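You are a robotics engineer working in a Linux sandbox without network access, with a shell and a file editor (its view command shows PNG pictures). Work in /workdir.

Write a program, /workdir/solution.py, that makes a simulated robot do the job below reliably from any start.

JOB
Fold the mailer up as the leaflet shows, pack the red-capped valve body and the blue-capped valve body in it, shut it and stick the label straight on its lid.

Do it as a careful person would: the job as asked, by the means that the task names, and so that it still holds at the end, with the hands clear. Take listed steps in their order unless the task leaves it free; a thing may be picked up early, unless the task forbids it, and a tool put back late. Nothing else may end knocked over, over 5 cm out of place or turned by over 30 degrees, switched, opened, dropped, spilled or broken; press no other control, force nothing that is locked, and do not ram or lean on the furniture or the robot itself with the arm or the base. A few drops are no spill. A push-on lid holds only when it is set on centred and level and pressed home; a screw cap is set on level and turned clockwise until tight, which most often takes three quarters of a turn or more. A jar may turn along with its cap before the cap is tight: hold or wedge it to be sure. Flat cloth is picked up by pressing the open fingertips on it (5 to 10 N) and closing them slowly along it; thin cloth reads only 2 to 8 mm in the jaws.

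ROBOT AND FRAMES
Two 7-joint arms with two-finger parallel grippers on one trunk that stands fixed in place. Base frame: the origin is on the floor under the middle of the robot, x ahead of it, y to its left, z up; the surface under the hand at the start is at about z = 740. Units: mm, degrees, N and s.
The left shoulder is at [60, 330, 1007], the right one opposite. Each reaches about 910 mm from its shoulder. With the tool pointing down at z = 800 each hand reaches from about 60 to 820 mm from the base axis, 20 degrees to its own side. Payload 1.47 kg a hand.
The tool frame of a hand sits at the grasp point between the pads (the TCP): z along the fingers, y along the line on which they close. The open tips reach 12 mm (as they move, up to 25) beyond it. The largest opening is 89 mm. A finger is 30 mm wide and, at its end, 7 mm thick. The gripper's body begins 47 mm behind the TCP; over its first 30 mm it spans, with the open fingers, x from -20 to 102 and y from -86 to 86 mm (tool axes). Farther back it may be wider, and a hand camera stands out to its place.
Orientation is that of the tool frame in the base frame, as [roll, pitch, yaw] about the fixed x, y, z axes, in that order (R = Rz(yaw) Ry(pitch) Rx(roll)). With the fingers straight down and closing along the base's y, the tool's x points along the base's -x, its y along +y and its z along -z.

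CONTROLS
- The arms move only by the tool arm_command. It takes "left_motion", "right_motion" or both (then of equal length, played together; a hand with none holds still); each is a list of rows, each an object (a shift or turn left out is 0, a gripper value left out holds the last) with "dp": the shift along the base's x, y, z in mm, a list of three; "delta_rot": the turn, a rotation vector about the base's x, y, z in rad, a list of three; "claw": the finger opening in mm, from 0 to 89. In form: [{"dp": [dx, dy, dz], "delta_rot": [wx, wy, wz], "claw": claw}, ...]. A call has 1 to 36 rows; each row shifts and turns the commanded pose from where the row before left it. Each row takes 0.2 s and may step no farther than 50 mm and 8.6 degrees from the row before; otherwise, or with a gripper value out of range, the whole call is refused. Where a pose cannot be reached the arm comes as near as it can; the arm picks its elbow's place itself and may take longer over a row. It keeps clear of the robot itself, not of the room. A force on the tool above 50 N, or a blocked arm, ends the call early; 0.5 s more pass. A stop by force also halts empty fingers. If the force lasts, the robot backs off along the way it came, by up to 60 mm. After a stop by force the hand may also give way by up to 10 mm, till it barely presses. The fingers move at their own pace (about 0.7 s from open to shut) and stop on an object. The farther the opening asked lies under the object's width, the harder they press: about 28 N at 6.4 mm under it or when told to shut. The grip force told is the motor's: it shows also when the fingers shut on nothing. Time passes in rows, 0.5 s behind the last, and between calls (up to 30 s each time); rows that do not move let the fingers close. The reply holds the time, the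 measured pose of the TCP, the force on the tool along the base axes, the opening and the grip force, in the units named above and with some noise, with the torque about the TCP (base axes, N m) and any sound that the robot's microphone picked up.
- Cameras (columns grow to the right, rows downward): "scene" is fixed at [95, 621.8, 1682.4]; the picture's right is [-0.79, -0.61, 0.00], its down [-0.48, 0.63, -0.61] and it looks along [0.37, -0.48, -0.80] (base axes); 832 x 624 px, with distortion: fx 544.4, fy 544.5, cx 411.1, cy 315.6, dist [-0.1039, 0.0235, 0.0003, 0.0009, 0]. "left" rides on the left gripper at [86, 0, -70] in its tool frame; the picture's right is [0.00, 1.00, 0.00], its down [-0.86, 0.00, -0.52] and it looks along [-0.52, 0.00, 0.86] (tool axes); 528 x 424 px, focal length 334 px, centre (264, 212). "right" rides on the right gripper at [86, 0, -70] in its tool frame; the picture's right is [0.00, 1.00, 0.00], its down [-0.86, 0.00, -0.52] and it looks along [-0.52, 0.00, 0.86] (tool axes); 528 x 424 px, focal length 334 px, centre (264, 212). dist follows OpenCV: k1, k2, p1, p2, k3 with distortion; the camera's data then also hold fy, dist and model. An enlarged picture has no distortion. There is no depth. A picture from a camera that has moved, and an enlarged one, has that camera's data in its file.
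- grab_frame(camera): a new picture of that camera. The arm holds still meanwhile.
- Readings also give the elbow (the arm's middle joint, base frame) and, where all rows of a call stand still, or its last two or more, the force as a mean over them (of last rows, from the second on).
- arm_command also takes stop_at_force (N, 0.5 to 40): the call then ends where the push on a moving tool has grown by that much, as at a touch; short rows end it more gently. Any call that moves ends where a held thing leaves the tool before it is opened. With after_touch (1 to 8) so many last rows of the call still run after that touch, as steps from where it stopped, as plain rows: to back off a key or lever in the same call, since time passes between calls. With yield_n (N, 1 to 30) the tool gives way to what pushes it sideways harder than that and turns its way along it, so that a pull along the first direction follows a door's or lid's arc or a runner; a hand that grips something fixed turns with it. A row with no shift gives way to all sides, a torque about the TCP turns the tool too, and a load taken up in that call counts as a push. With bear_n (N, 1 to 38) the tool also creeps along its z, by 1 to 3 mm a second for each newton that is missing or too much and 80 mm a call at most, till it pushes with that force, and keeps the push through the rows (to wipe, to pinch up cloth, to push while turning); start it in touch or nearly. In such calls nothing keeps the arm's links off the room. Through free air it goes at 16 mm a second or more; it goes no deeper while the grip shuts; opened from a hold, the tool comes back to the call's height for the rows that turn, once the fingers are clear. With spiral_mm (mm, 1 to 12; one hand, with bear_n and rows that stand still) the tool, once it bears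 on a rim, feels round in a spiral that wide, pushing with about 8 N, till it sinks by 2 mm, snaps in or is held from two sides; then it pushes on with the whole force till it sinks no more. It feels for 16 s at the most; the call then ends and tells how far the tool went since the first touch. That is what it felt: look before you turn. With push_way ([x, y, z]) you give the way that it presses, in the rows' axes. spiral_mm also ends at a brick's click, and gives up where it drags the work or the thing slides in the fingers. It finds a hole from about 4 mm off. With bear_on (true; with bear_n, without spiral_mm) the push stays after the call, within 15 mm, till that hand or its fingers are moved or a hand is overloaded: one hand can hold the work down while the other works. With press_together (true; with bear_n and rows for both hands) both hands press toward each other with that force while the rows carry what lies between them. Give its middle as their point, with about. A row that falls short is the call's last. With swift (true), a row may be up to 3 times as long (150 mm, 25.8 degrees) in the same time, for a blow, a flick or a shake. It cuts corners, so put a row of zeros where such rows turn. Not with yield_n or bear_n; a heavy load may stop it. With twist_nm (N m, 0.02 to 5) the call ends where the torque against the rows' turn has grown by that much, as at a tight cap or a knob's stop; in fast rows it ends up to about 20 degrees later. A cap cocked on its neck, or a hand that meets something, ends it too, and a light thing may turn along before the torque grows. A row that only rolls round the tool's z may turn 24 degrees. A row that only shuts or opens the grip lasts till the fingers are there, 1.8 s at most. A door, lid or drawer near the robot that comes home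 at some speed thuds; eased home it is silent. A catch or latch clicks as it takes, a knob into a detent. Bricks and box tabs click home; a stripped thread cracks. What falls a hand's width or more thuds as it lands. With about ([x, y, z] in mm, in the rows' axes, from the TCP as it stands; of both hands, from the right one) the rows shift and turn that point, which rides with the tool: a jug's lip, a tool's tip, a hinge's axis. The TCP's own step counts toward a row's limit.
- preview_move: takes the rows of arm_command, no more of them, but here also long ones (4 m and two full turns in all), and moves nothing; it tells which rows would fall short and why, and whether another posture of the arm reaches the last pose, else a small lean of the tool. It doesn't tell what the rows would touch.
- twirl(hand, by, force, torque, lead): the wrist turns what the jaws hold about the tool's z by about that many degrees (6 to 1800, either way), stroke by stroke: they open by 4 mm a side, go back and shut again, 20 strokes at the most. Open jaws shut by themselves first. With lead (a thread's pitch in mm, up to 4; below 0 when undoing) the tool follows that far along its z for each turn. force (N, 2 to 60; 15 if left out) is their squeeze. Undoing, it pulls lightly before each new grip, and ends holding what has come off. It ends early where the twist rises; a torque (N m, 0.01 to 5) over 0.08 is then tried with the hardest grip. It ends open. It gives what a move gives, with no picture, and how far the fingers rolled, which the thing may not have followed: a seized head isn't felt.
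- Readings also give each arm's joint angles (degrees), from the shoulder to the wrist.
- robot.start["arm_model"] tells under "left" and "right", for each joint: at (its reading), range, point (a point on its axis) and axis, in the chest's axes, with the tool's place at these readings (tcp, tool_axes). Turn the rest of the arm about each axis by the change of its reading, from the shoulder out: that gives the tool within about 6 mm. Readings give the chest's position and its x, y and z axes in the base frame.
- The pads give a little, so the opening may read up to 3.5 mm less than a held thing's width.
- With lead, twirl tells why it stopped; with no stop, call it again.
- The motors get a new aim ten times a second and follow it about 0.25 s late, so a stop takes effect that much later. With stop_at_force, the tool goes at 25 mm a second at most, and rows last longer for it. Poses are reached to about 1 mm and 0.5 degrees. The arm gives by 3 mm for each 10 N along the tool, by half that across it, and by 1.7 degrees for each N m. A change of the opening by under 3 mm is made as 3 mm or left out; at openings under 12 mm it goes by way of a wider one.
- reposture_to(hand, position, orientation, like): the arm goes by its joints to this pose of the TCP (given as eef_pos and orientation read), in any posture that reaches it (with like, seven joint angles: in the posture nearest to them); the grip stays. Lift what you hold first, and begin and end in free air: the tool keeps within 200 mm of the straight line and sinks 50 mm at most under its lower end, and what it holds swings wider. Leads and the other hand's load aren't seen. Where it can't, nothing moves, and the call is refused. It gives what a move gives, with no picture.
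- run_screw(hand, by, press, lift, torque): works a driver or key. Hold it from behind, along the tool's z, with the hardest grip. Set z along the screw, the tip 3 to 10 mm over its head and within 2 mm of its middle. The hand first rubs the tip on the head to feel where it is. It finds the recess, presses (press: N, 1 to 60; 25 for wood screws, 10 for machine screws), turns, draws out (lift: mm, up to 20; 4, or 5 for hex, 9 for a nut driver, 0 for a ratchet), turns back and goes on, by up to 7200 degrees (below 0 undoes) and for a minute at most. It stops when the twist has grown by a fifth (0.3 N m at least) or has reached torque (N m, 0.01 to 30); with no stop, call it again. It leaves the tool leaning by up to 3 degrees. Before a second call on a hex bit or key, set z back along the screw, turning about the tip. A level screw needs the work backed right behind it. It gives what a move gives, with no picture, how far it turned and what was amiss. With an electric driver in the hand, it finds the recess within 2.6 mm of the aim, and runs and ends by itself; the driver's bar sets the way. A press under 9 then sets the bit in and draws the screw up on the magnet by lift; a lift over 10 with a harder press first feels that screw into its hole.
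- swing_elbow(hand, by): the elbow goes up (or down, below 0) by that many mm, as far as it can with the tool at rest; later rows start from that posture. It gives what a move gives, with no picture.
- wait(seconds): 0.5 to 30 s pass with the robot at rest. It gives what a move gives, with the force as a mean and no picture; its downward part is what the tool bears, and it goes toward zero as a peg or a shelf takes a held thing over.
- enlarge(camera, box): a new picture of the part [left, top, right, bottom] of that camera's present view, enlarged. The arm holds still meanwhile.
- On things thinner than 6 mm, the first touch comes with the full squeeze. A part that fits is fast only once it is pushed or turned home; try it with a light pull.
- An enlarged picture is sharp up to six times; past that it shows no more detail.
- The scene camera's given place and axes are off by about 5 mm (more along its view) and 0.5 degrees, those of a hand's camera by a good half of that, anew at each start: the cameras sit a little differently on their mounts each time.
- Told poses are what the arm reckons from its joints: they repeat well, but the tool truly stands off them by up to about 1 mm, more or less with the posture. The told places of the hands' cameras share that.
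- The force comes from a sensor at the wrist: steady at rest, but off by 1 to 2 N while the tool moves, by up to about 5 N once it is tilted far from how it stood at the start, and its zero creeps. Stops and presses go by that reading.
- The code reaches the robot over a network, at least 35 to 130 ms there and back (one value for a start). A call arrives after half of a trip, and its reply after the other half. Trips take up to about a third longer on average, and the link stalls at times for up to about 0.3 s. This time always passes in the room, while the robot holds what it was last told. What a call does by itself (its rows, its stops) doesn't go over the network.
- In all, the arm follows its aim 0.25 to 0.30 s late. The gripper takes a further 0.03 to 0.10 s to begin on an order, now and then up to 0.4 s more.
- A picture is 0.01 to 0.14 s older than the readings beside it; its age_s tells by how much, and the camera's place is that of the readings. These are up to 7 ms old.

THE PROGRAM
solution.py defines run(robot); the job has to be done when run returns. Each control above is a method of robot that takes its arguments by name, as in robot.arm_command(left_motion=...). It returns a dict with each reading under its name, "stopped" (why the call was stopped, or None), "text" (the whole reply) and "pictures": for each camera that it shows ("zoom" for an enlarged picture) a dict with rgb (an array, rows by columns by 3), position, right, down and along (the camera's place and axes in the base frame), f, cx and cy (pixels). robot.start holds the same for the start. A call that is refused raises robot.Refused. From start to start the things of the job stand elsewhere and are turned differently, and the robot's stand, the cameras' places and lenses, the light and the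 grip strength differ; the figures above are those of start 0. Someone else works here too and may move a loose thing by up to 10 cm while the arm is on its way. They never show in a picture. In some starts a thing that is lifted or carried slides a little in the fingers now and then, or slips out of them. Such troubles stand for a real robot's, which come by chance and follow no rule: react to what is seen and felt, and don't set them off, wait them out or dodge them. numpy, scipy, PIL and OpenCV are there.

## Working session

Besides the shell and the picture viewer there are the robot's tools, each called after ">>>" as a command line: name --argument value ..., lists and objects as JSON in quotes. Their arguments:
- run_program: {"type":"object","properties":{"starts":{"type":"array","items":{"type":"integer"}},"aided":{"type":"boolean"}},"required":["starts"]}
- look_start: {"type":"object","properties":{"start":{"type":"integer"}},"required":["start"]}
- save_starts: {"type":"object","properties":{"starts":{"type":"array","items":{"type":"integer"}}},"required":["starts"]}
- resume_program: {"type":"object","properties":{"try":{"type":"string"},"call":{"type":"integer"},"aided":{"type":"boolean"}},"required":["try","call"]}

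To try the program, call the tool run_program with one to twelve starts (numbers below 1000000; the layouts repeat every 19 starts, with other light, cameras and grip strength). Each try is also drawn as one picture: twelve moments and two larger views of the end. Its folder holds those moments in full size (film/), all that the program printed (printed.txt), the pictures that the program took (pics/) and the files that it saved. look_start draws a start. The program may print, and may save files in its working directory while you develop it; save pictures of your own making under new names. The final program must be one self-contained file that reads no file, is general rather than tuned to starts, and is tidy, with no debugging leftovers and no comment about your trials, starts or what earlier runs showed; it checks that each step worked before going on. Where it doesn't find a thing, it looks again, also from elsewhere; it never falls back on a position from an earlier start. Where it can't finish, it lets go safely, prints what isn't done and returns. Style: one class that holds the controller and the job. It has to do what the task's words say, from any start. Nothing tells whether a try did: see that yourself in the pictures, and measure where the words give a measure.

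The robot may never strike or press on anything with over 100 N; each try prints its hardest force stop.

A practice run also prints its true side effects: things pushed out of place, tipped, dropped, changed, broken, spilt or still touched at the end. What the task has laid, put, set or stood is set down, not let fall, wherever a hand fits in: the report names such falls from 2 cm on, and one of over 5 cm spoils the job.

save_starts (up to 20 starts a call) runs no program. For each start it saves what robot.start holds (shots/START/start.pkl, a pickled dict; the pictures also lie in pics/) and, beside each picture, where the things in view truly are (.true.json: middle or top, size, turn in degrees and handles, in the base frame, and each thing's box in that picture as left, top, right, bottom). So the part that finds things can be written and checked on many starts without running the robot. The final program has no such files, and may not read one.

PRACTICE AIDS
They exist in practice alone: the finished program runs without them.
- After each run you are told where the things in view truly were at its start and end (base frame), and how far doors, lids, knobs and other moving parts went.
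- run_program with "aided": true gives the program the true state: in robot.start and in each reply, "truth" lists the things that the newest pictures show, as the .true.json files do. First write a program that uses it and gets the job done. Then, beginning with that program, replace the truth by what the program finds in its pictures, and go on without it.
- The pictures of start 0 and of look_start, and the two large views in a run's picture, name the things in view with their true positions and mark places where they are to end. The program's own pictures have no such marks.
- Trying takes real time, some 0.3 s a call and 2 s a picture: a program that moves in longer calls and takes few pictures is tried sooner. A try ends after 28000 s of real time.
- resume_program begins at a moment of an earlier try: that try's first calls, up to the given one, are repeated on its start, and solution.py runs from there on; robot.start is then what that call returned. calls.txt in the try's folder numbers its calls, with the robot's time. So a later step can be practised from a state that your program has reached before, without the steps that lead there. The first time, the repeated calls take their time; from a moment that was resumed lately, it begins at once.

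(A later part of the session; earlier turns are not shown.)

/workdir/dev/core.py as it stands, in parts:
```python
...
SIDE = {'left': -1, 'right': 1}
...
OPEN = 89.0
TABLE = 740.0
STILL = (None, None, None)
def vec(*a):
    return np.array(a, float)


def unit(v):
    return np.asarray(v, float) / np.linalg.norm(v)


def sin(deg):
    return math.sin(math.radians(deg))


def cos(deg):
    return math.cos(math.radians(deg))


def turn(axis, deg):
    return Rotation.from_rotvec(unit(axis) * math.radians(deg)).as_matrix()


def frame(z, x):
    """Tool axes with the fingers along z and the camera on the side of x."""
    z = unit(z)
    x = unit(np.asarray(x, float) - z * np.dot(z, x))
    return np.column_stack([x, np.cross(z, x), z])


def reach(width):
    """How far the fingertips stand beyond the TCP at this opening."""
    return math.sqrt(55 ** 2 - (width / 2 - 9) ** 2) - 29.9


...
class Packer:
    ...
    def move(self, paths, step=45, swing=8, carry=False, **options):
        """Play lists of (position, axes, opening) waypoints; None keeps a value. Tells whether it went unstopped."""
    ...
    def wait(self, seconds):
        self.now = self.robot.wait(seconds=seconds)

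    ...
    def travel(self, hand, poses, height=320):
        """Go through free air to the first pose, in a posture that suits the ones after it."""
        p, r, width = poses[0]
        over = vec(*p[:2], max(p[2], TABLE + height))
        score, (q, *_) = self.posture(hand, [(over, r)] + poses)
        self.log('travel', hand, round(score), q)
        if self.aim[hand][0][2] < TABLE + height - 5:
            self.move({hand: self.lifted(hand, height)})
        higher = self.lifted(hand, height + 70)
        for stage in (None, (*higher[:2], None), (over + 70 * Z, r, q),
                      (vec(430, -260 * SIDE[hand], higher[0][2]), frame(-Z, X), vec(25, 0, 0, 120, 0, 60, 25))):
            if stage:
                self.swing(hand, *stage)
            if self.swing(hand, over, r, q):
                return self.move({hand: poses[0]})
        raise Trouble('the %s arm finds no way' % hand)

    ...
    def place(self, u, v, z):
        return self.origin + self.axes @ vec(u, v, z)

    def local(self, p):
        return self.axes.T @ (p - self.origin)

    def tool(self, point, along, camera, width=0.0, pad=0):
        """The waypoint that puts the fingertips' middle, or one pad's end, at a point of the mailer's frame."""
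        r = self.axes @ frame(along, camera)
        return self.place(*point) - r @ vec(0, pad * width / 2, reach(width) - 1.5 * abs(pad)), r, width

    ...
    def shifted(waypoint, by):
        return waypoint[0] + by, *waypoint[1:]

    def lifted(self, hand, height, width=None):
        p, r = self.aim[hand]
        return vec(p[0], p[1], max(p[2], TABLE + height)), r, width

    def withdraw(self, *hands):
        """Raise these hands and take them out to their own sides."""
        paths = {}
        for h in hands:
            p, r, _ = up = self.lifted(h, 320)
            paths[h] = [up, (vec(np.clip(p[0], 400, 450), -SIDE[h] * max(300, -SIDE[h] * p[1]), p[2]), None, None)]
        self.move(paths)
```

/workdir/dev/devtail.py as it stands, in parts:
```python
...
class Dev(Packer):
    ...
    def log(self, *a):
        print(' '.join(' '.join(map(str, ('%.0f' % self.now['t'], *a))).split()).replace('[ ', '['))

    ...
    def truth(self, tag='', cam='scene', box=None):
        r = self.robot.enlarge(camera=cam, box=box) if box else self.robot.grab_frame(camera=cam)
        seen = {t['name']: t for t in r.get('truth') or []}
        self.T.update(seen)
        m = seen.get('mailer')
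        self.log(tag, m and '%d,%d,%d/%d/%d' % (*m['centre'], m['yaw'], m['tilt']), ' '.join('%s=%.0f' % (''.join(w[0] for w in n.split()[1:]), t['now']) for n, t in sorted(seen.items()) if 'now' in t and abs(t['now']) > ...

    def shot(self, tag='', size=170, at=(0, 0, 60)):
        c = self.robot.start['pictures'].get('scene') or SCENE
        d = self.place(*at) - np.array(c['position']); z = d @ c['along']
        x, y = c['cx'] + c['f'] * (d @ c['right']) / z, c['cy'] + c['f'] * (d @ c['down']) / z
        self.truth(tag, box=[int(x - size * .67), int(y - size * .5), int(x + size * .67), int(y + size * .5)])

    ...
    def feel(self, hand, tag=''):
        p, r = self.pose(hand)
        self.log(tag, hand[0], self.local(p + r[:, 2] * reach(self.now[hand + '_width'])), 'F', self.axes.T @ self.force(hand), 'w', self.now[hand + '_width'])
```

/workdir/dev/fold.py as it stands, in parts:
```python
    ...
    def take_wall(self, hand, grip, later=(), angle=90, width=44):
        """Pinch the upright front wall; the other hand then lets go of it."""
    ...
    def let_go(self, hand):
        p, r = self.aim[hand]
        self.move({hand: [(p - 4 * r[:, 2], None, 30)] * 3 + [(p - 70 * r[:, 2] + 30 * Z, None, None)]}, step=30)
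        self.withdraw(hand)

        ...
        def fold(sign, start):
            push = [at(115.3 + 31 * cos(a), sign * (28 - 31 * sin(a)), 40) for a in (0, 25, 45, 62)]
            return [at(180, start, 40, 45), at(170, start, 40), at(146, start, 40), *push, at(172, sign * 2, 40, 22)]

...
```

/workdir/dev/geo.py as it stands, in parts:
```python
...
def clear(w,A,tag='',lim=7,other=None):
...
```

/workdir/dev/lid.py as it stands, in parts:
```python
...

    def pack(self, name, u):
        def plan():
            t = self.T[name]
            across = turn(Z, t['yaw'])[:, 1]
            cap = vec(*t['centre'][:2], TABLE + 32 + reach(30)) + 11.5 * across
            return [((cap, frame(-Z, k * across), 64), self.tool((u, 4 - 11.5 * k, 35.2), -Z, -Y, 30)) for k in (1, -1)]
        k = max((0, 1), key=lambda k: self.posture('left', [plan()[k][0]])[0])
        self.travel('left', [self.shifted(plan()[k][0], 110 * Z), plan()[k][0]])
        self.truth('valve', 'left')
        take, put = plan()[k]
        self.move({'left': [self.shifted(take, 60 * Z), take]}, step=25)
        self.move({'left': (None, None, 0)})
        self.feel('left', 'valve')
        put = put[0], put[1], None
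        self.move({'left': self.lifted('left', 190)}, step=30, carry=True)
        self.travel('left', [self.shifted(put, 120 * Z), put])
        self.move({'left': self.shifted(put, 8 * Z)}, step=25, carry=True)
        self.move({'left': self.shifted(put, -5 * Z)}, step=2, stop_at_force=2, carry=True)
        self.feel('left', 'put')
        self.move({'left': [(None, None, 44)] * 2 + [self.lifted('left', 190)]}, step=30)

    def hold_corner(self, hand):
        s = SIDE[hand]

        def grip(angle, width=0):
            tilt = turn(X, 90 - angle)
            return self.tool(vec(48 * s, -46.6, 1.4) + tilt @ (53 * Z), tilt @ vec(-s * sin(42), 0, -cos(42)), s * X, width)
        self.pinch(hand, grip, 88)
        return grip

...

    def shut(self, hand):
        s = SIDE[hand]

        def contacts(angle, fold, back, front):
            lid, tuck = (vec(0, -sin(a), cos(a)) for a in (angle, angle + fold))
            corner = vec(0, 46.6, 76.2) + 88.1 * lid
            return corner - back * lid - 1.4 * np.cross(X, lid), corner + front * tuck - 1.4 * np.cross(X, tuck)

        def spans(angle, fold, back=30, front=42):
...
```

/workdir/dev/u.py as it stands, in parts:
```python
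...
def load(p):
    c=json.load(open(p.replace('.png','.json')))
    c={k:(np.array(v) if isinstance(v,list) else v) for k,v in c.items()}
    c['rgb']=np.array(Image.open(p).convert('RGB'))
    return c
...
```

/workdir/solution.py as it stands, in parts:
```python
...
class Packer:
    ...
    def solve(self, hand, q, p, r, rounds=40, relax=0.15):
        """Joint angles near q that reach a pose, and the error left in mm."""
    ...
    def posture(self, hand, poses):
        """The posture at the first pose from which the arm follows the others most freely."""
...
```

```bash
cd /workdir; cp dev/lid.py dev/lid_old.py; python3 - <<'E'
s=open('dev/lid.py').read()
pack=s[s.index("    def pack(self"):s.index("    def hold_corner")]
shut=s[s.index("    def shut(self"):]
new='''
    # ---------------------------------------------------------------- the lid

'''+pack+'''    def corner_grip(self, hand, angle=90, width=0):
        """The waypoint of a hand on the front wall that leans out of the lid's way."""
        s = SIDE[hand]
        return self.tool((48 * s, -46.6, 10.4 + self.depth[hand]), (-s * sin(42), 0, -cos(42)), s * X, width)

    def tuck(self, lean=62):
        """Crease the tuck flap and push the back wall home with it."""
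        def grip(lean, fold, width=0):
            crease = vec(-25, 46.6 + 162.9 * cos(lean), 1.4 + 162.9 * sin(lean) + min(fold / 8, 4))
            along = vec(0, cos(lean + fold), sin(lean + fold))
            return self.tool(crease + 20 * along, -along * cos(25) + sin(25) * X, X, width)

        arc = [grip(lean, a) for a in range(0, 101, 10)]
        over = grip(lean, 0, 84)
        self.travel('left', [self.shifted(over, -70 * over[1][:, 2]), over, *arc[2::2]])
        self.move({'left': [over] * 2 + [grip(lean, 0, 25)] * 3 + [arc[0]] * 3}, step=25)
        self.feel('left', 'pinch')
        self.move({'left': arc[1:]}, step=14, swing=5, carry=True)
        self.feel('left'); self.truth('tuck')
        self.wait(4)
        self.move({'left': [grip(lean, 80), grip(lean + 8, 60), grip(85, 55), grip(97, 52)]}, step=14, carry=True)
        self.feel('left'); self.feel('right'); self.truth('latched')
        back = grip(90, 55, 30)
        self.move({'left': [grip(90, 55)] + [back] * 3 + [self.shifted(back, -70 * back[1][:, 2])]}, step=22)
        self.truth('sprung')

    def wing(self, hand):
        s = SIDE[hand]

        def at(u, v, width, yaw, z=121):
            along = vec(-s * cos(yaw) * cos(12), -sin(yaw) * cos(12), -sin(12))
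            return self.tool((u * s, v, z), along, Z, width, -s)

        reach_in = [at(215, 155, 60, 25, 130), at(140, 150, 60, 25, 108)]
        push = [at(142, 45, 60, 25), at(140, 21, 60, 25), at(125, 6, 58, 25), at(108, -1, 56, 25), at(90, -1, 54, 18), at(56, 2, 50, 0)]
        self.travel(hand, [self.shifted(reach_in[0], 60 * Z), reach_in[1], push[2], push[-1]])
        for part in reach_in + push[:1], push[1:3], push[3:]:
            self.move({hand: part}, step=14)
            self.feel(hand); self.truth('wing')
        self.move({hand: [at(56, 48 - w, w, 0) for w in (40, 30, 22, 22)]})
        self.wait(4)
        self.feel(hand); self.truth('squeezed')
        self.move({hand: [at(56, -5, 60, 0)] + [at(56, -27, OPEN, 0)] * 2 + [at(190, -27, OPEN, 0), at(200, -27, OPEN, 0, 200)]}, step=20)
        self.withdraw(hand)
        self.truth('wing done')

'''+shut
open('dev/lid.py','w').write(new)
open('dev/label.py','w').write('''
    # ---------------------------------------------------------------- the label

    def label(self, psi=60, tilt=12):
        t = self.T['label']; c = vec(*t['centre']); a = turn(Z, t['yaw'])
        along = vec(-sin(psi) * cos(tilt), cos(psi) * cos(tilt), -sin(tilt))

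        def grip(centre, axes, width=None, back=0):
            r = axes @ frame(along, np.cross(along, Z))
            return centre + axes @ vec(28, -28, 0) - (reach(0) + back) * r[:, 2], r, width

        def state(tag):
            self.truth(tag, 'right'); t = self.T['label']
            self.log(self.local(vec(*t['centre'])), t['yaw'], t['tilt'], t['foot_top_z']); self.feel('left'); self.feel('right')

        self.travel('right', [grip(c, a, 26, 50), grip(c, a)])
        self.move({'right': [grip(c, a, 26)] * 2 + [grip(c, a, 0)] * 3}, step=15)
        self.move({'right': grip(c + 15 * Z, a)}, step=4, carry=True)
        self.move({'right': grip(c + 60 * Z, a)}, step=12, carry=True)
        goal = self.place(14, 1, 92)
        self.move({'right': [grip(goal + 45 * Z, self.axes), grip(goal + 15 * Z, self.axes)]}, step=25, carry=True)
        self.move({'right': grip(goal, self.axes)}, step=3, carry=True)
        state('laid')
        pin = self.tool((-4, 6, 96), -Z, -X)
        self.travel('left', [self.shifted(pin, 80 * Z), pin])
        self.move({'left': pin})
        self.move({'left': [STILL] * 12}, bear_n=8, push_way=[0, 0, -1], bear_on=True)
        state('pinned')
        self.move({'right': [grip(goal + 4 * Z, self.axes, 12)] * 3 + [grip(goal + 4 * Z, self.axes, 12, 48)]}, step=4)
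        state('out')
        self.move({'right': self.lifted('right', 200)})
        self.withdraw('right')
        for u in (22, 52, -16):
            top = self.tool((u, 2, 86), -Z, -X)
            self.move({'left': [self.lifted('left', 125), self.shifted(top, 15 * Z), top]}, step=20)
            self.move({'left': [STILL] * 7}, bear_n=8)
            self.feel('left')
        self.withdraw('left')
        self.shot(); self.log(self.T['label'], self.local(vec(*self.T['label']['centre'])))
''')
E
cat > dev/e3.py <<'E'


def run(robot):
  try:
    b = Dev(robot); b.quiet = True; b.origin, b.axes = vec(430, -17, TABLE), turn(Z, -91); b.truth(); b.truth('', 'left')
    b.pack('red-capped valve body', 43); b.pack('blue-capped valve body', -43); b.withdraw('left'); b.shot()
    b.take_wall('right', b.corner_grip); b.tuck(); b.wing('left')
    b.take_wall('left', b.corner_grip); b.let_go('right'); b.wing('right'); b.let_go('left'); b.shot()
    b.shut('right'); b.withdraw('right'); b.truth(); b.label()
  except (Trouble, robot.Refused) as e: print('TROUBLE', e)
E
dev/mk core.py fold.py lid.py label.py devtail.py const.py e3.py; python3 dev/mock.py 0 2>&1| grep "travel\|Error\|TROUBLE"; tail -1 runs/058_start0/calls.txt
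```

```text
0 travel left 25 [17.1 -7.2 -3.7 109.5 -0.5 77.7 -136.4]
9 travel left 25 [44.9 10.6 2.5 88.7 -0.5 80.7 -133.5]
19 travel left 24 [27. -34.1 -32.2 127. -17.5 83.1 -90.4]
28 travel left 24 [43.7 -1.2 -3.7 103. -0.1 78.2 -141. ]
42 travel right 21 [17.3 -30.5 -5.5 139.7 42.1 66.2 87.2]
50 travel left 1 [10.1 53.9 17.2 27.9 21.3 113.5 -56. ]
70 travel left 3 [-14.9 52.3 9.9 51.8 60.3 117.9 -112.5]
92 travel left 22 [21.7 -27.1 -4.6 137.4 43.3 63.5 88.4]
104 travel right 4 [-18.3 49.9 8. 55.3 60.1 119.7 -115. ]
129 travel right 24 [38.3 6.7 -0.8 93.7 0.1 79.7 -51.6]
155 travel right 24 [-35. -10.1 -26.3 135.8 59.7 101.7 -41.9]
170 travel left 24 [43.4 5.9 -1.1 94.6 0.1 79.5 131.3]
155 262.8 s enlarge
```

>>> resume_program --try "058_start0" --call 155 --aided true

```text
start 0: the program ran to its end; ended at 322 s after 40 calls; force stops 0; side effects: fo box front is still touched; picture: runs/059_start0/film.png
truly, at the start (base frame, mm): mailer middle [433.0, -18.0, 741.0], turned -91.0 degrees; red-capped valve body middle [501.0, 235.0, 767.0], turned 120.0 degrees; mailer inside top [437.0, -18.0, 743.0], turned -91.0 degrees; blue-capped valve body middle [385.0, 436.0, 767.0], turned 178.0 degrees; label middle [450.0, -371.0, 815.0], turned -93.0 degrees; mailer left inner wall middle [438.0, 209.0, 741.0], turned to -0.0 degrees (shut 90.0, open 0.0); mailer left wall top middle [437.0, 169.0, 741.0], turned to -0.0 degrees (shut 90.0, open 0.0); mailer right outer wall middle [429.0, -164.0, 741.0], turned to -0.0 degrees (shut 90.0, open 0.0); mailer left outer wall middle [436.0, 128.0, 741.0], turned to -0.0 degrees (shut 90.0, open 0.0); mailer right back ear middle [512.0, -145.0, 741.0], turned to 0.0 degrees (shut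 90.0, open 0.0); mailer right wall top middle [428.0, -204.0, 741.0], turned to 0.0 degrees (shut 90.0, open 0.0); mailer left front ear middle [353.0, 110.0, 741.0], turned to -0.0 degrees (shut 90.0, open 0.0); mailer right front ear middle [347.0, -141.0, 741.0], turned to -0.0 degrees (shut 90.0, open 0.0); mailer right inner wall middle [427.0, -244.0, 741.0], turned to 0.0 degrees (shut 90.0, open 0.0); mailer left back ear middle [518.0, 106.0, 741.0], turned to 0.0 degrees (shut 90.0, open 0.0); mailer back wall middle [517.0, -20.0, 741.0], turned to -0.0 degrees (shut 90.0, open 0.0)
truly, at the end (base frame, mm): mailer middle [430.0, -17.0, 741.0], turned -91.0 degrees; red-capped valve body middle [435.0, -60.0, 770.0], turned -91.0 degrees; blue-capped valve body middle [435.0, 26.0, 770.0], turned 89.0 degrees; label middle [468.0, -365.0, 815.0], turned -101.0 degrees; mailer right wall top middle [428.0, -122.0, 817.0], turned to 80.5 degrees (shut 90.0, open 0.0); mailer right inner wall middle [428.0, -119.0, 781.0], turned to 98.9 degrees (shut 90.0, open 0.0); mailer right outer wall middle [428.0, -126.0, 779.0], turned to 89.7 degrees (shut 90.0, open 0.0); mailer front wall middle [384.0, -16.0, 779.0], turned to 90.0 degrees (shut 90.0, open 0.0); mailer right back ear middle [475.0, -123.0, 783.0], turned to 89.3 degrees (shut 90.0, open 0.0); mailer back wall middle [495.0, -18.0, 774.0], turned to 60.6 degrees (shut 90.0, open 0.0); mailer right lid wing middle [533.0, -143.0, 844.0], turned to 0.1 degrees (shut 90.0, open 0.0); mailer lid middle [536.0, -19.0, 846.0], turned to -0.2 degrees (shut 90.0, open 0.0); mailer left front ear middle [406.0, 88.0, 777.0], turned to 89.4 degrees (shut 90.0, open 0.0); mailer left inner wall middle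 [432.0, 84.0, 781.0], turned to 98.9 degrees (shut 90.0, open 0.0); mailer left wall top middle [432.0, 88.0, 817.0], turned to 80.5 degrees (shut 90.0, open 0.0); mailer left outer wall middle [432.0, 91.0, 779.0], turned to 89.7 degrees (shut 90.0, open 0.0)
truly, parts that move: mailer left inner wall turns from 90 (shut) to 0 (open) degrees: -0 at the start, -0 to 109.3 on the way, 98.9 at the end; mailer left wall top turns from 90 (shut) to 0 (open) degrees: -0 at the start, -0 to 97.7 on the way, 80.5 at the end; mailer right outer wall turns from 90 (shut) to 0 (open) degrees: -0 at the start, -0 to 90.3 on the way, 89.7 at the end; mailer left outer wall turns from 90 (shut) to 0 (open) degrees: -0 at the start, -0 to 89.9 on the way, 89.7 at the end; mailer right back ear turns from 90 (shut) to 0 (open) degrees: 0 at the start, 0 to 90 on the way, 89.3 at the end; mailer right wall top turns from 90 (shut) to 0 (open) degrees: 0 at the start, 0 to 80.5 on the way, 80.5 at the end; mailer left front ear turns from 90 (shut) to 0 (open) degrees: -0 at the start, -0 to 89.4 on the way, 89.4 at the end; mailer right front ear turns from 90 (shut) to 0 (open) degrees: -0 at the start, -0 to 95 on the way, 89.4 at the end
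263 430,-17,741/-91/0
263 430,-17,741/-91/0
263 travel left 24 [-12.8 -3.6 0.3 105.7 0. 77.9 17.4]
267 valve 430,-17,741/-91/0
271 valve l [-449. 72.8 32.9] F [-0.7 0.8 1.6] w 30.8
273 travel left 22 [43.1 14.1 2.8 84.1 -0.7 81.9 -135.1]
283 put l [42.4 14.8 36.1] F [-0.3 -0. -2.1] w 30.8
285 travel left 24 [-3.4 -28. -10. 127.6 -4.8 80. -103.4]
291 valve 430,-17,741/-91/0
294 valve l [-440.9 -52.9 32.1] F [-0.1 -0.2 0.1] w 30.8
295 travel left 24 [38.3 -1.2 1.6 103. 0. 78.2 -141.1]
304 put l [-43.4 -8.1 35.4] F [0.1 -0.3 -2.1] w 30.8
309 430,-17,741/-91/0
309 travel right 24 [17.3 -30.4 -5.5 139.7 42.1 66.1 87.2]
316 pinch r [48.7 -46.2 54.9] F [0.1 0. -0.3] w 2.9
316 travel left 1 [10.1 53.9 17.2 27.9 21.3 113.5 -56. ]
316 REFUSED left it found no way there; nothing moved
318 REFUSED left it found no way there; nothing moved
318 REFUSED left it found no way there; nothing moved
318 REFUSED left it found no way there; nothing moved
322 REFUSED left it found no way there; nothing moved
TROUBLE the left arm finds no way
```

```bash
cd /workdir; dev/p 130 | grep -v "travel"
```

```text
(no output)
```

```bash
cd /workdir; python3 - <<'E'
s=open('dev/lid.py').read()
s=s.replace("crease = vec(-25, 46.6","crease = vec(-46, 46.6").replace("crease + 20 * along, -along * cos(25) + sin(25) * X","crease + 23 * along, -along * cos(38) + sin(38) * X")
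open('dev/lid.py','w').write(s)
s=open('dev/core.py').read()
s=s.replace("""        over = vec(*p[:2], max(p[2], TABLE + height))
""","""        over = vec(*p[:2], max(p[2], TABLE + height))
        stretch = over - 247 * r[:, 2] - vec(60, -330 * SIDE[hand], 1007)
        over[:2] -= unit(stretch[:2]) * 1.2 * max(0, np.linalg.norm(stretch) - 660)
""")
open('dev/core.py','w').write(s)
E
cat > dev/e3.py <<'E'


def run(robot):
  try:
    b = Dev(robot); b.quiet = True; b.origin, b.axes = vec(430, -17, TABLE), turn(Z, -91); b.truth()
    b.take_wall('right', b.corner_grip); b.tuck(); b.wing('left')
    b.take_wall('left', b.corner_grip); b.let_go('right'); b.wing('right'); b.let_go('left'); b.shot()
    b.shut('right'); b.withdraw('right'); b.truth(); b.label()
  except (Trouble, robot.Refused) as e: print('TROUBLE', e)
E
dev/mk core.py fold.py lid.py label.py devtail.py const.py e3.py; python3 dev/mock.py 0 2>&1| grep "travel\|Error\|TROUBLE"; grep enlarge runs/059_start0/calls.txt | tail -1
cat > /tmp/t.py <<'E'
import sys; sys.path.insert(0,'/workdir/dev')
import geo
from geo import *
exec(open('/workdir/dev/core.py').read()+open('/workdir/dev/fold.py').read()+open('/workdir/dev/lid.py').read())
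g=Packer.__new__(Packer); g.origin,g.axes=vec(0,0,0),np.eye(3); g.depth=dict(left=44,right=44)
def grip(lean, fold, width=0):
    crease = vec(-46, 46.6 + 162.9 * cos(lean), 1.4 + 162.9 * sin(lean) + min(fold / 8, 4))
    along = vec(0, cos(lean + fold), sin(lean + fold))
    return g.tool(crease + 23 * along, -along * cos(38) + sin(38) * X, X, width)
for l,f,w in ((62,0,84),(62,0,0),(62,50,0),(62,100,0),(70,60,0),(90,55,30)):
  clear(grip(l,f,w),dict(fw=90,bw=l,tuck=f,fe=90,be=90,ow=90,top=80,iw=99),(l,f),lim=12,other=g.corner_grip('right'))
E
python3 /tmp/t.py
```

```text
0 travel right 21 [17.3 -30.5 -5.5 139.7 42.1 66.2 87.2]
8 travel left -71 [154.2 -88.1 -57.1 67.2 -54. 106.6 -22. ]
29 travel left 1 [-14. 43.4 6.5 65.8 60.7 116.5 -118.4]
52 travel left 22 [21.7 -27.1 -4.6 137.4 43.3 63.5 88.4]
63 travel right 4 [-17.6 44.1 5.7 64.4 60.2 118.9 -118.9]
89 travel right 24 [38.3 6.7 -0.8 93.7 0.1 79.7 -51.6]
115 travel right 24 [-35. -10.1 -26.3 135.8 59.7 101.7 -41.9]
129 travel left 24 [43.4 5.9 -1.1 94.6 0.1 79.5 131.3]
184 309.2 s enlarge
(62, 0) tuck(body:8) hands(pad+:166)
(62, 0) tuck(pad+:0 pad-:0 fing-:4) hands(pad+:182)
(62, 50) tuck(pad+:0 pad-:0 fing+:2) hands(pad+:165)
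(62, 100) tuck(fing+:0 knuck+:0 pad+:1) hands(cam:106)
(70, 60) tuck(fing+:1 knuck+:1 pad+:1) hands(cam:147)
(90, 55) tuck(pad+:10) hands(pad+:119)
```

```bash
cd /workdir; cat > /tmp/t1.py <<'E'
import sys; sys.path.insert(0,'/workdir'); sys.path.insert(0,'/workdir/dev')
import pickle, json, glob
from solution import *
class R: pass
r=R(); r.start=pickle.load(open('shots/0/start.pkl','rb'))
b=Dev(r)
def grip(lean, fold, side, cam=1):
    crease = vec(-46, 46.6 + 162.9 * cos(lean), 1.4 + 162.9 * sin(lean) + min(fold / 8, 4))
    along = vec(0, cos(lean + fold), sin(lean + fold))
    return b.tool(crease + 23 * along, -along * cos(side) + sin(side) * X, cam*X, 0)
for side in (15,25,38,50,65):
  print(side,end=' ')
  for x,y in ((430,-17),(430,60),(400,0),(490,0)):
    b.origin,b.axes=vec(x,y,TABLE),turn(Z,-90)
    P=[(62,f) for f in range(0,101,14)]+[(70,60),(85,55),(97,52)]
    print([round(b.posture('left',[grip(*p,side,c) for p in P])[0]) for c in (1,-1)],end=' ')
  print()
b.origin,b.axes=vec(430,-17,TABLE),turn(Z,-90)
q=vec(10,40,0,70,30,100,-70)
for p in P: q,e=b.solve('left',q,*grip(*p,38)[:2]); print(p,q,round(e))
E
python3 /tmp/t1.py
```

```text
15 [24, -629] [9, 6] [23, -530] [-35, -51] 
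25 [16, 13] [-1272, -50] [-485, -316] [12, 9] 
38 [-210, 3] [-280, 15] [-208, 4] [-634, 15] 
50 [-941, 21] [-220, 13] [-32, 14] [-792, 21] 
65 [-34, 21] [-37, 19] [-15, 16] [-724, 21] 
(62, 0) [  8.8  35.    6.   83.7  40.7  80.6 -79.9] 0
(62, 14) [ 11.7  23.6   5.   99.2  42.7  65.5 -90.2] 0
(62, 28) [  15.7   14.2    3.9  112.7   47.8   50.  -101.4] 0
(62, 42) [  21.     7.5    2.9  123.8   58.3   34.4 -116.6] 0
(62, 56) [  27.5    4.1    1.9  130.6   81.    21.  -142.9] 0
(62, 70) [  41.3    3.6   -9.5  132.   119.6   16.8 -175. ] 59
(62, 84) [  64.2    3.7  -34.2  136.8  149.9   26.4 -175. ] 258
(62, 98) [ 123.3   87.8  -82.3  149.4  170.9   65.4 -166.6] 0
(70, 60) [ 121.1   42.8  -97.2  140.4  116.7   51.1 -156. ] 0
(85, 55) [ 131.7   80.   -99.2  154.6  136.7   69.1 -146.1] 0
(97, 52) [ 145.9  101.   -88.   163.4  153.7   67.4 -136.7] 0
```

```bash
cd /workdir; sed -i 's/-along \* cos(38) + sin(38) \* X, X, width/-along * cos(50) + sin(50) * X, -X, width/; s/crease = vec(-46, 46.6/crease = vec(-48, 46.6/' dev/lid.py; dev/mk core.py fold.py lid.py label.py devtail.py const.py e3.py; python3 dev/mock.py 0 2>&1| grep "travel\|Error\|TROUBLE" | head -3; sed -i 's/-along \* cos(38) + sin(38) \* X, X, width/-along * cos(50) + sin(50) * X, -X, width/; s/crease = vec(-46, 46.6/crease = vec(-48, 46.6/' /tmp/t.py; python3 /tmp/t.py
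```

```text
0 travel right 21 [17.3 -30.5 -5.5 139.7 42.1 66.2 87.2]
8 travel left 21 [1.7 29.1 3.4 76. 50.4 95.2 102.5]
29 travel left 0 [-14. 43.4 6.5 65.8 60.7 116.5 -118.4]
(62, 0) tuck(body:9) hands(pad-:169)
(62, 0) lid(pad+:12 pad-:12) tuck(pad+:0 pad-:0 fing+:4) hands(pad-:185)
(62, 50) tuck(pad+:0 pad-:0 fing-:2) hands(pad-:166)
(62, 100) lid(pad-:11 pad+:12) tuck(fing-:0 knuck-:0 pad-:1) hands(pad-:150)
(70, 60) tuck(fing-:1 knuck-:1 pad+:1) hands(pad-:151)
(90, 55) tuck(pad-:10) hands(pad-:121)
```

>>> resume_program --try "059_start0" --call 184 --aided true

```text
start 0: the program ran to its end; ended at 486 s after 102 calls; force stops 0; side effects: none; picture: runs/060_start0/film.png
truly, at the start (base frame, mm): mailer middle [433.0, -18.0, 741.0], turned -91.0 degrees; red-capped valve body middle [501.0, 235.0, 767.0], turned 120.0 degrees; mailer inside top [437.0, -18.0, 743.0], turned -91.0 degrees; blue-capped valve body middle [385.0, 436.0, 767.0], turned 178.0 degrees; label middle [450.0, -371.0, 815.0], turned -93.0 degrees; mailer left inner wall middle [438.0, 209.0, 741.0], turned to -0.0 degrees (shut 90.0, open 0.0); mailer left wall top middle [437.0, 169.0, 741.0], turned to -0.0 degrees (shut 90.0, open 0.0); mailer right outer wall middle [429.0, -164.0, 741.0], turned to -0.0 degrees (shut 90.0, open 0.0); mailer left outer wall middle [436.0, 128.0, 741.0], turned to -0.0 degrees (shut 90.0, open 0.0); mailer right back ear middle [512.0, -145.0, 741.0], turned to 0.0 degrees (shut 90.0, open 0.0); mailer right wall top middle [428.0, -204.0, 741.0], turned to 0.0 degrees (shut 90.0, open 0.0); mailer left front ear middle [353.0, 110.0, 741.0], turned to -0.0 degrees (shut 90.0, open 0.0); mailer right front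 ear middle [347.0, -141.0, 741.0], turned to -0.0 degrees (shut 90.0, open 0.0); mailer right inner wall middle [427.0, -244.0, 741.0], turned to 0.0 degrees (shut 90.0, open 0.0); mailer left back ear middle [518.0, 106.0, 741.0], turned to 0.0 degrees (shut 90.0, open 0.0); mailer back wall middle [517.0, -20.0, 741.0], turned to -0.0 degrees (shut 90.0, open 0.0)
truly, at the end (base frame, mm): mailer middle [429.0, -18.0, 741.0], turned -92.0 degrees; red-capped valve body middle [433.0, -60.0, 770.0], turned -91.0 degrees; blue-capped valve body middle [436.0, 23.0, 770.0], turned 89.0 degrees; label middle [431.0, -37.0, 817.0], turned -90.0 degrees; mailer right wall top middle [426.0, -123.0, 817.0], turned to 83.0 degrees (shut 90.0, open 0.0); label feeder middle [515.0, -374.0, 777.0], turned -101.0 degrees; mailer left wall top middle [432.0, 88.0, 817.0], turned to 82.9 degrees (shut 90.0, open 0.0); mailer right lid wing middle [430.0, -114.0, 788.0], turned to 92.0 degrees (shut 90.0, open 0.0); mailer right outer wall middle [426.0, -126.0, 779.0], turned to 89.7 degrees (shut 90.0, open 0.0); mailer left outer wall middle [432.0, 91.0, 779.0], turned to 89.7 degrees (shut 90.0, open 0.0); mailer left lid wing middle [436.0, 78.0, 788.0], turned to 92.0 degrees (shut 90.0, open 0.0); mailer left inner wall middle [432.0, 84.0, 781.0], turned to 96.5 degrees (shut 90.0, open 0.0); mailer left front ear middle [406.0, 88.0, 777.0], turned to 89.4 degrees (shut 90.0, open 0.0); mailer left back ear middle [458.0, 87.0, 777.0], turned to 89.4 degrees (shut 90.0, open 0.0); mailer lid middle [430.0, -18.0, 815.0], turned to 91.5 degrees (shut 90.0, open 0.0); mailer front wall middle [382.0, -16.0, 779.0], turned to 89.8 degrees (shut 90.0, open 0.0)
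truly, parts that move: mailer left inner wall turns from 90 (shut) to 0 (open) degrees: -0 at the start, -0 to 99 on the way, 96.5 at the end; mailer left wall top turns from 90 (shut) to 0 (open) degrees: -0 at the start, -0 to 82.9 on the way, 82.9 at the end; mailer right outer wall turns from 90 (shut) to 0 (open) degrees: -0 at the start, -0 to 89.7 on the way, 89.7 at the end; mailer left outer wall turns from 90 (shut) to 0 (open) degrees: -0 at the start, -0 to 89.7 on the way, 89.7 at the end; mailer right back ear turns from 90 (shut) to 0 (open) degrees: 0 at the start, 0 to 89.4 on the way, 89.4 at the end; mailer right wall top turns from 90 (shut) to 0 (open) degrees: 0 at the start, 0 to 83 on the way, 83 at the end; mailer left front ear turns from 90 (shut) to 0 (open) degrees: -0 at the start, -0 to 89.4 on the way, 89.4 at the end; mailer right front ear turns from 90 (shut) to 0 (open) degrees: -0 at the start, -0 to -0 on the way, -0 at the end
92/0 fw=90 llw=110 rlw=58
395 r [53.5 27.1 120. ] F [1.4 -0.9 0.2] w 49.5
395 wing 429,-17,741/-92/0 fw=90 llw=109 rlw=140
401 r [54.1 37.3 119.6] F [1.1 -0.6 0.1] w 21.1
401 squeezed 428,-18,741/-92/0 fw=90 llw=108 l=-1 rlw=158
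406 wing done 428,-18,741/-92/0 bw=90 fw=90 llw=108 l=-1 tf=50
410 429,-17,741/-92/0 llw=92 l=-1 rlw=92 tf=50
410 travel right 24 [38.3 6.6 -0.8 93.7 0.1 79.7 -51.6]
415 over 429,-17,741/-92/0 bw=89 fw=90 llw=92 l=-1 rlw=92 tf=50
417 r [0.4 32.4 170.9] F [0.2 -0.7 2.6] w 47.3
417 429,-17,741/-92/0 bw=90 fw=90 llw=92 l=2 rlw=92 tf=82
418 lid r [-0.1 31.1 154.1] F [1.2 -1. 5.9] w 29.7
418 429,-17,741/-92/0 bw=89 fw=90 llw=92 l=3 rlw=92 tf=111
420 lid r [-0.4 9.2 145.5] F [-0.4 0.5 4.5] w 28.8
420 429,-17,741/-92/0 bw=91 fw=90 llw=92 l=16 rlw=92 tf=115
423 lid r [-0.5 -10. 123.9] F [-0.1 -0.5 4.7] w 36.3
423 429,-18,741/-92/0 bw=91 fw=90 llw=92 l=34 rlw=92 tf=118
424 in r [-0.3 -23.7 103.1] F [0.9 0.1 3.6] w 40.5
424 429,-18,741/-92/0 bw=91 fw=90 llw=92 l=52 rlw=92 tf=112
427 lid r [-0. -43.4 100. ] F [1.2 0.1 3.6] w 62.0
427 429,-18,741/-92/0 bw=91 fw=89 llw=92 l=66 rlw=92 tf=107
428 lid r [-0.3 -47.8 79.2] F [0.3 -0.7 2.3] w 62.0
428 429,-18,741/-92/0 bw=91 fw=89 llw=92 l=87 rlw=92 tf=93
430 home r [-0.5 -44.4 72.2] F [2.7 1.9 7.6] w 63.1
430 429,-17,741/-92/0 bw=91 fw=89 llw=92 l=92 rlw=92 tf=88
437 shut 429,-17,741/-92/0 bw=91 fw=89 llw=92 l=92 tf=88
440 429,-17,741/-92/0 fw=89 llw=92 l=92 tf=88
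440 travel right 24 [-20.5 -23.1 -36.9 145.5 61. 86.4 -35.5]
456 laid 429,-17,741/-92/0 bw=91 fw=89 llw=92 l=92 rlw=92 tf=88
456 [16. 1.3 89. ] -90.0 12 [818.0, 840.0]
456 l [-299.3 -36.2 302.2] F [-0.2 -1. -0.6] w 29.9
456 r [42. -26.1 94.1] F [0.2 -2.4 8.8] w 0.4
456 travel left 24 [43.4 5.9 -1.1 94.6 0.1 79.5 131.3]
464 pinned 429,-17,741/-92/0 bw=91 fw=90 llw=92 l=92 rlw=92 tf=88
464 [17. 1.3 88. ] -90.0 23 [817.0, 840.0]
464 l [-3.7 6.3 80.8] F [-2.5 -2.8 7.8] w 0.0
464 r [42.1 -25.8 93.8] F [0.3 -1.3 7.4] w 0.4
467 out 429,-17,741/-92/0 bw=90 fw=90 llw=92 l=92 rlw=92 tf=88
467 [19. 1.3 77. ] -90.0 2 [815.0, 820.0]
467 l [-3.6 6.2 76.9] F [-1.5 -2.4 7.3] w 0.0
467 r [83. -49.6 105. ] F [0.4 -0.1 -0.3] w 12.1
475 l [21.6 1. 76.5] F [-2.7 -2.8 8.1] w 0.0
478 l [51.7 2.1 76.6] F [-1.1 -0.9 6.6] w 0.0
482 l [-16.3 1.2 76.3] F [-1.2 -1.9 7.3] w 0.0
486 429,-18,741/-92/0 llw=92 l=92 rlw=92
486 {'name': 'label', 'centre': [431.0, -37.0, 817.0], 'size': [100.0, 70.0, 0.0], 'yaw': -90.0, 'tilt': 2, 'foot_top_z': [815.0, 819.0]} [20. 1.3 77. ]
```

```bash
cd /workdir; dev/p 130 | grep -v "travel"
```

```text
309 430,-17,741/-91/0
316 pinch r [48.5 -46.2 54.8] F [-0.1 -0.6 0. ] w 2.9
327 pinch l [-48.5 134. 165.7] F [0.3 0.3 1.1] w 2.9
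331 l [-48.3 100.7 156.4] F [-1.1 -4.2 -5.1] w 3.3
331 tuck 433,-17,742/-91/0 bw=61 fw=90 l=5 tf=95
339 l [-49.5 7.5 179. ] F [-3.5 0.1 -6.1] w 2.9
339 r [48.1 -47. 54.9] F [1.7 -2.6 1.4] w 3.3
339 latched 431,-17,743/-91/2 bw=91 fw=91 l=8 tf=48
341 sprung 431,-17,741/-91/0 bw=91 fw=90 l=1 tf=50
352 the left wrist leant on something, up to 7 N
352 l [-128. 71.8 120.6] F [-0.4 -0. 0.5] w 59.6
352 wing 430,-16,741/-91/0 bw=91 fw=90 llw=10 l=2
353 l [-111.6 31.4 119.6] F [-1.1 0.4 1. ] w 56.8
353 wing 429,-16,741/-90/0 fw=90 llw=57
355 l [-53.8 27.2 120.1] F [-2. -2.1 0.1] w 49.5
355 wing 430,-16,741/-91/0 fw=90 llw=139
361 l [-54.1 36.7 120.2] F [-1.1 -1.9 -0.4] w 21.1
361 squeezed 430,-16,741/-91/0 fw=90 llw=158
366 wing done 430,-16,741/-91/0 bw=90 fw=90 tf=50
376 pinch l [-48.3 -46.4 55.2] F [-2.4 -3.2 2.6] w 3.3
391 r [126.9 72.1 119.9] F [0.7 -0.2 0.8] w 59.6
391 wing 430,-17,741/-91/0 bw=90 fw=90 llw=109 rlw=11
393 r [110.5 31.9 120. ] F [2.4 0.7 0.4] w 56.8
393 wing 429,-17,741/-92/0 fw=90 llw=110 rlw=58
395 r [53.5 27.1 120. ] F [1.4 -0.9 0.2] w 49.5
395 wing 429,-17,741/-92/0 fw=90 llw=109 rlw=140
401 r [54.1 37.3 119.6] F [1.1 -0.6 0.1] w 21.1
401 squeezed 428,-18,741/-92/0 fw=90 llw=108 l=-1 rlw=158
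406 wing done 428,-18,741/-92/0 bw=90 fw=90 llw=108 l=-1 tf=50
410 429,-17,741/-92/0 llw=92 l=-1 rlw=92 tf=50
415 over 429,-17,741/-92/0 bw=89 fw=90 llw=92 l=-1 rlw=92 tf=50
417 r [0.4 32.4 170.9] F [0.2 -0.7 2.6] w 47.3
417 429,-17,741/-92/0 bw=90 fw=90 llw=92 l=2 rlw=92 tf=82
418 lid r [-0.1 31.1 154.1] F [1.2 -
```

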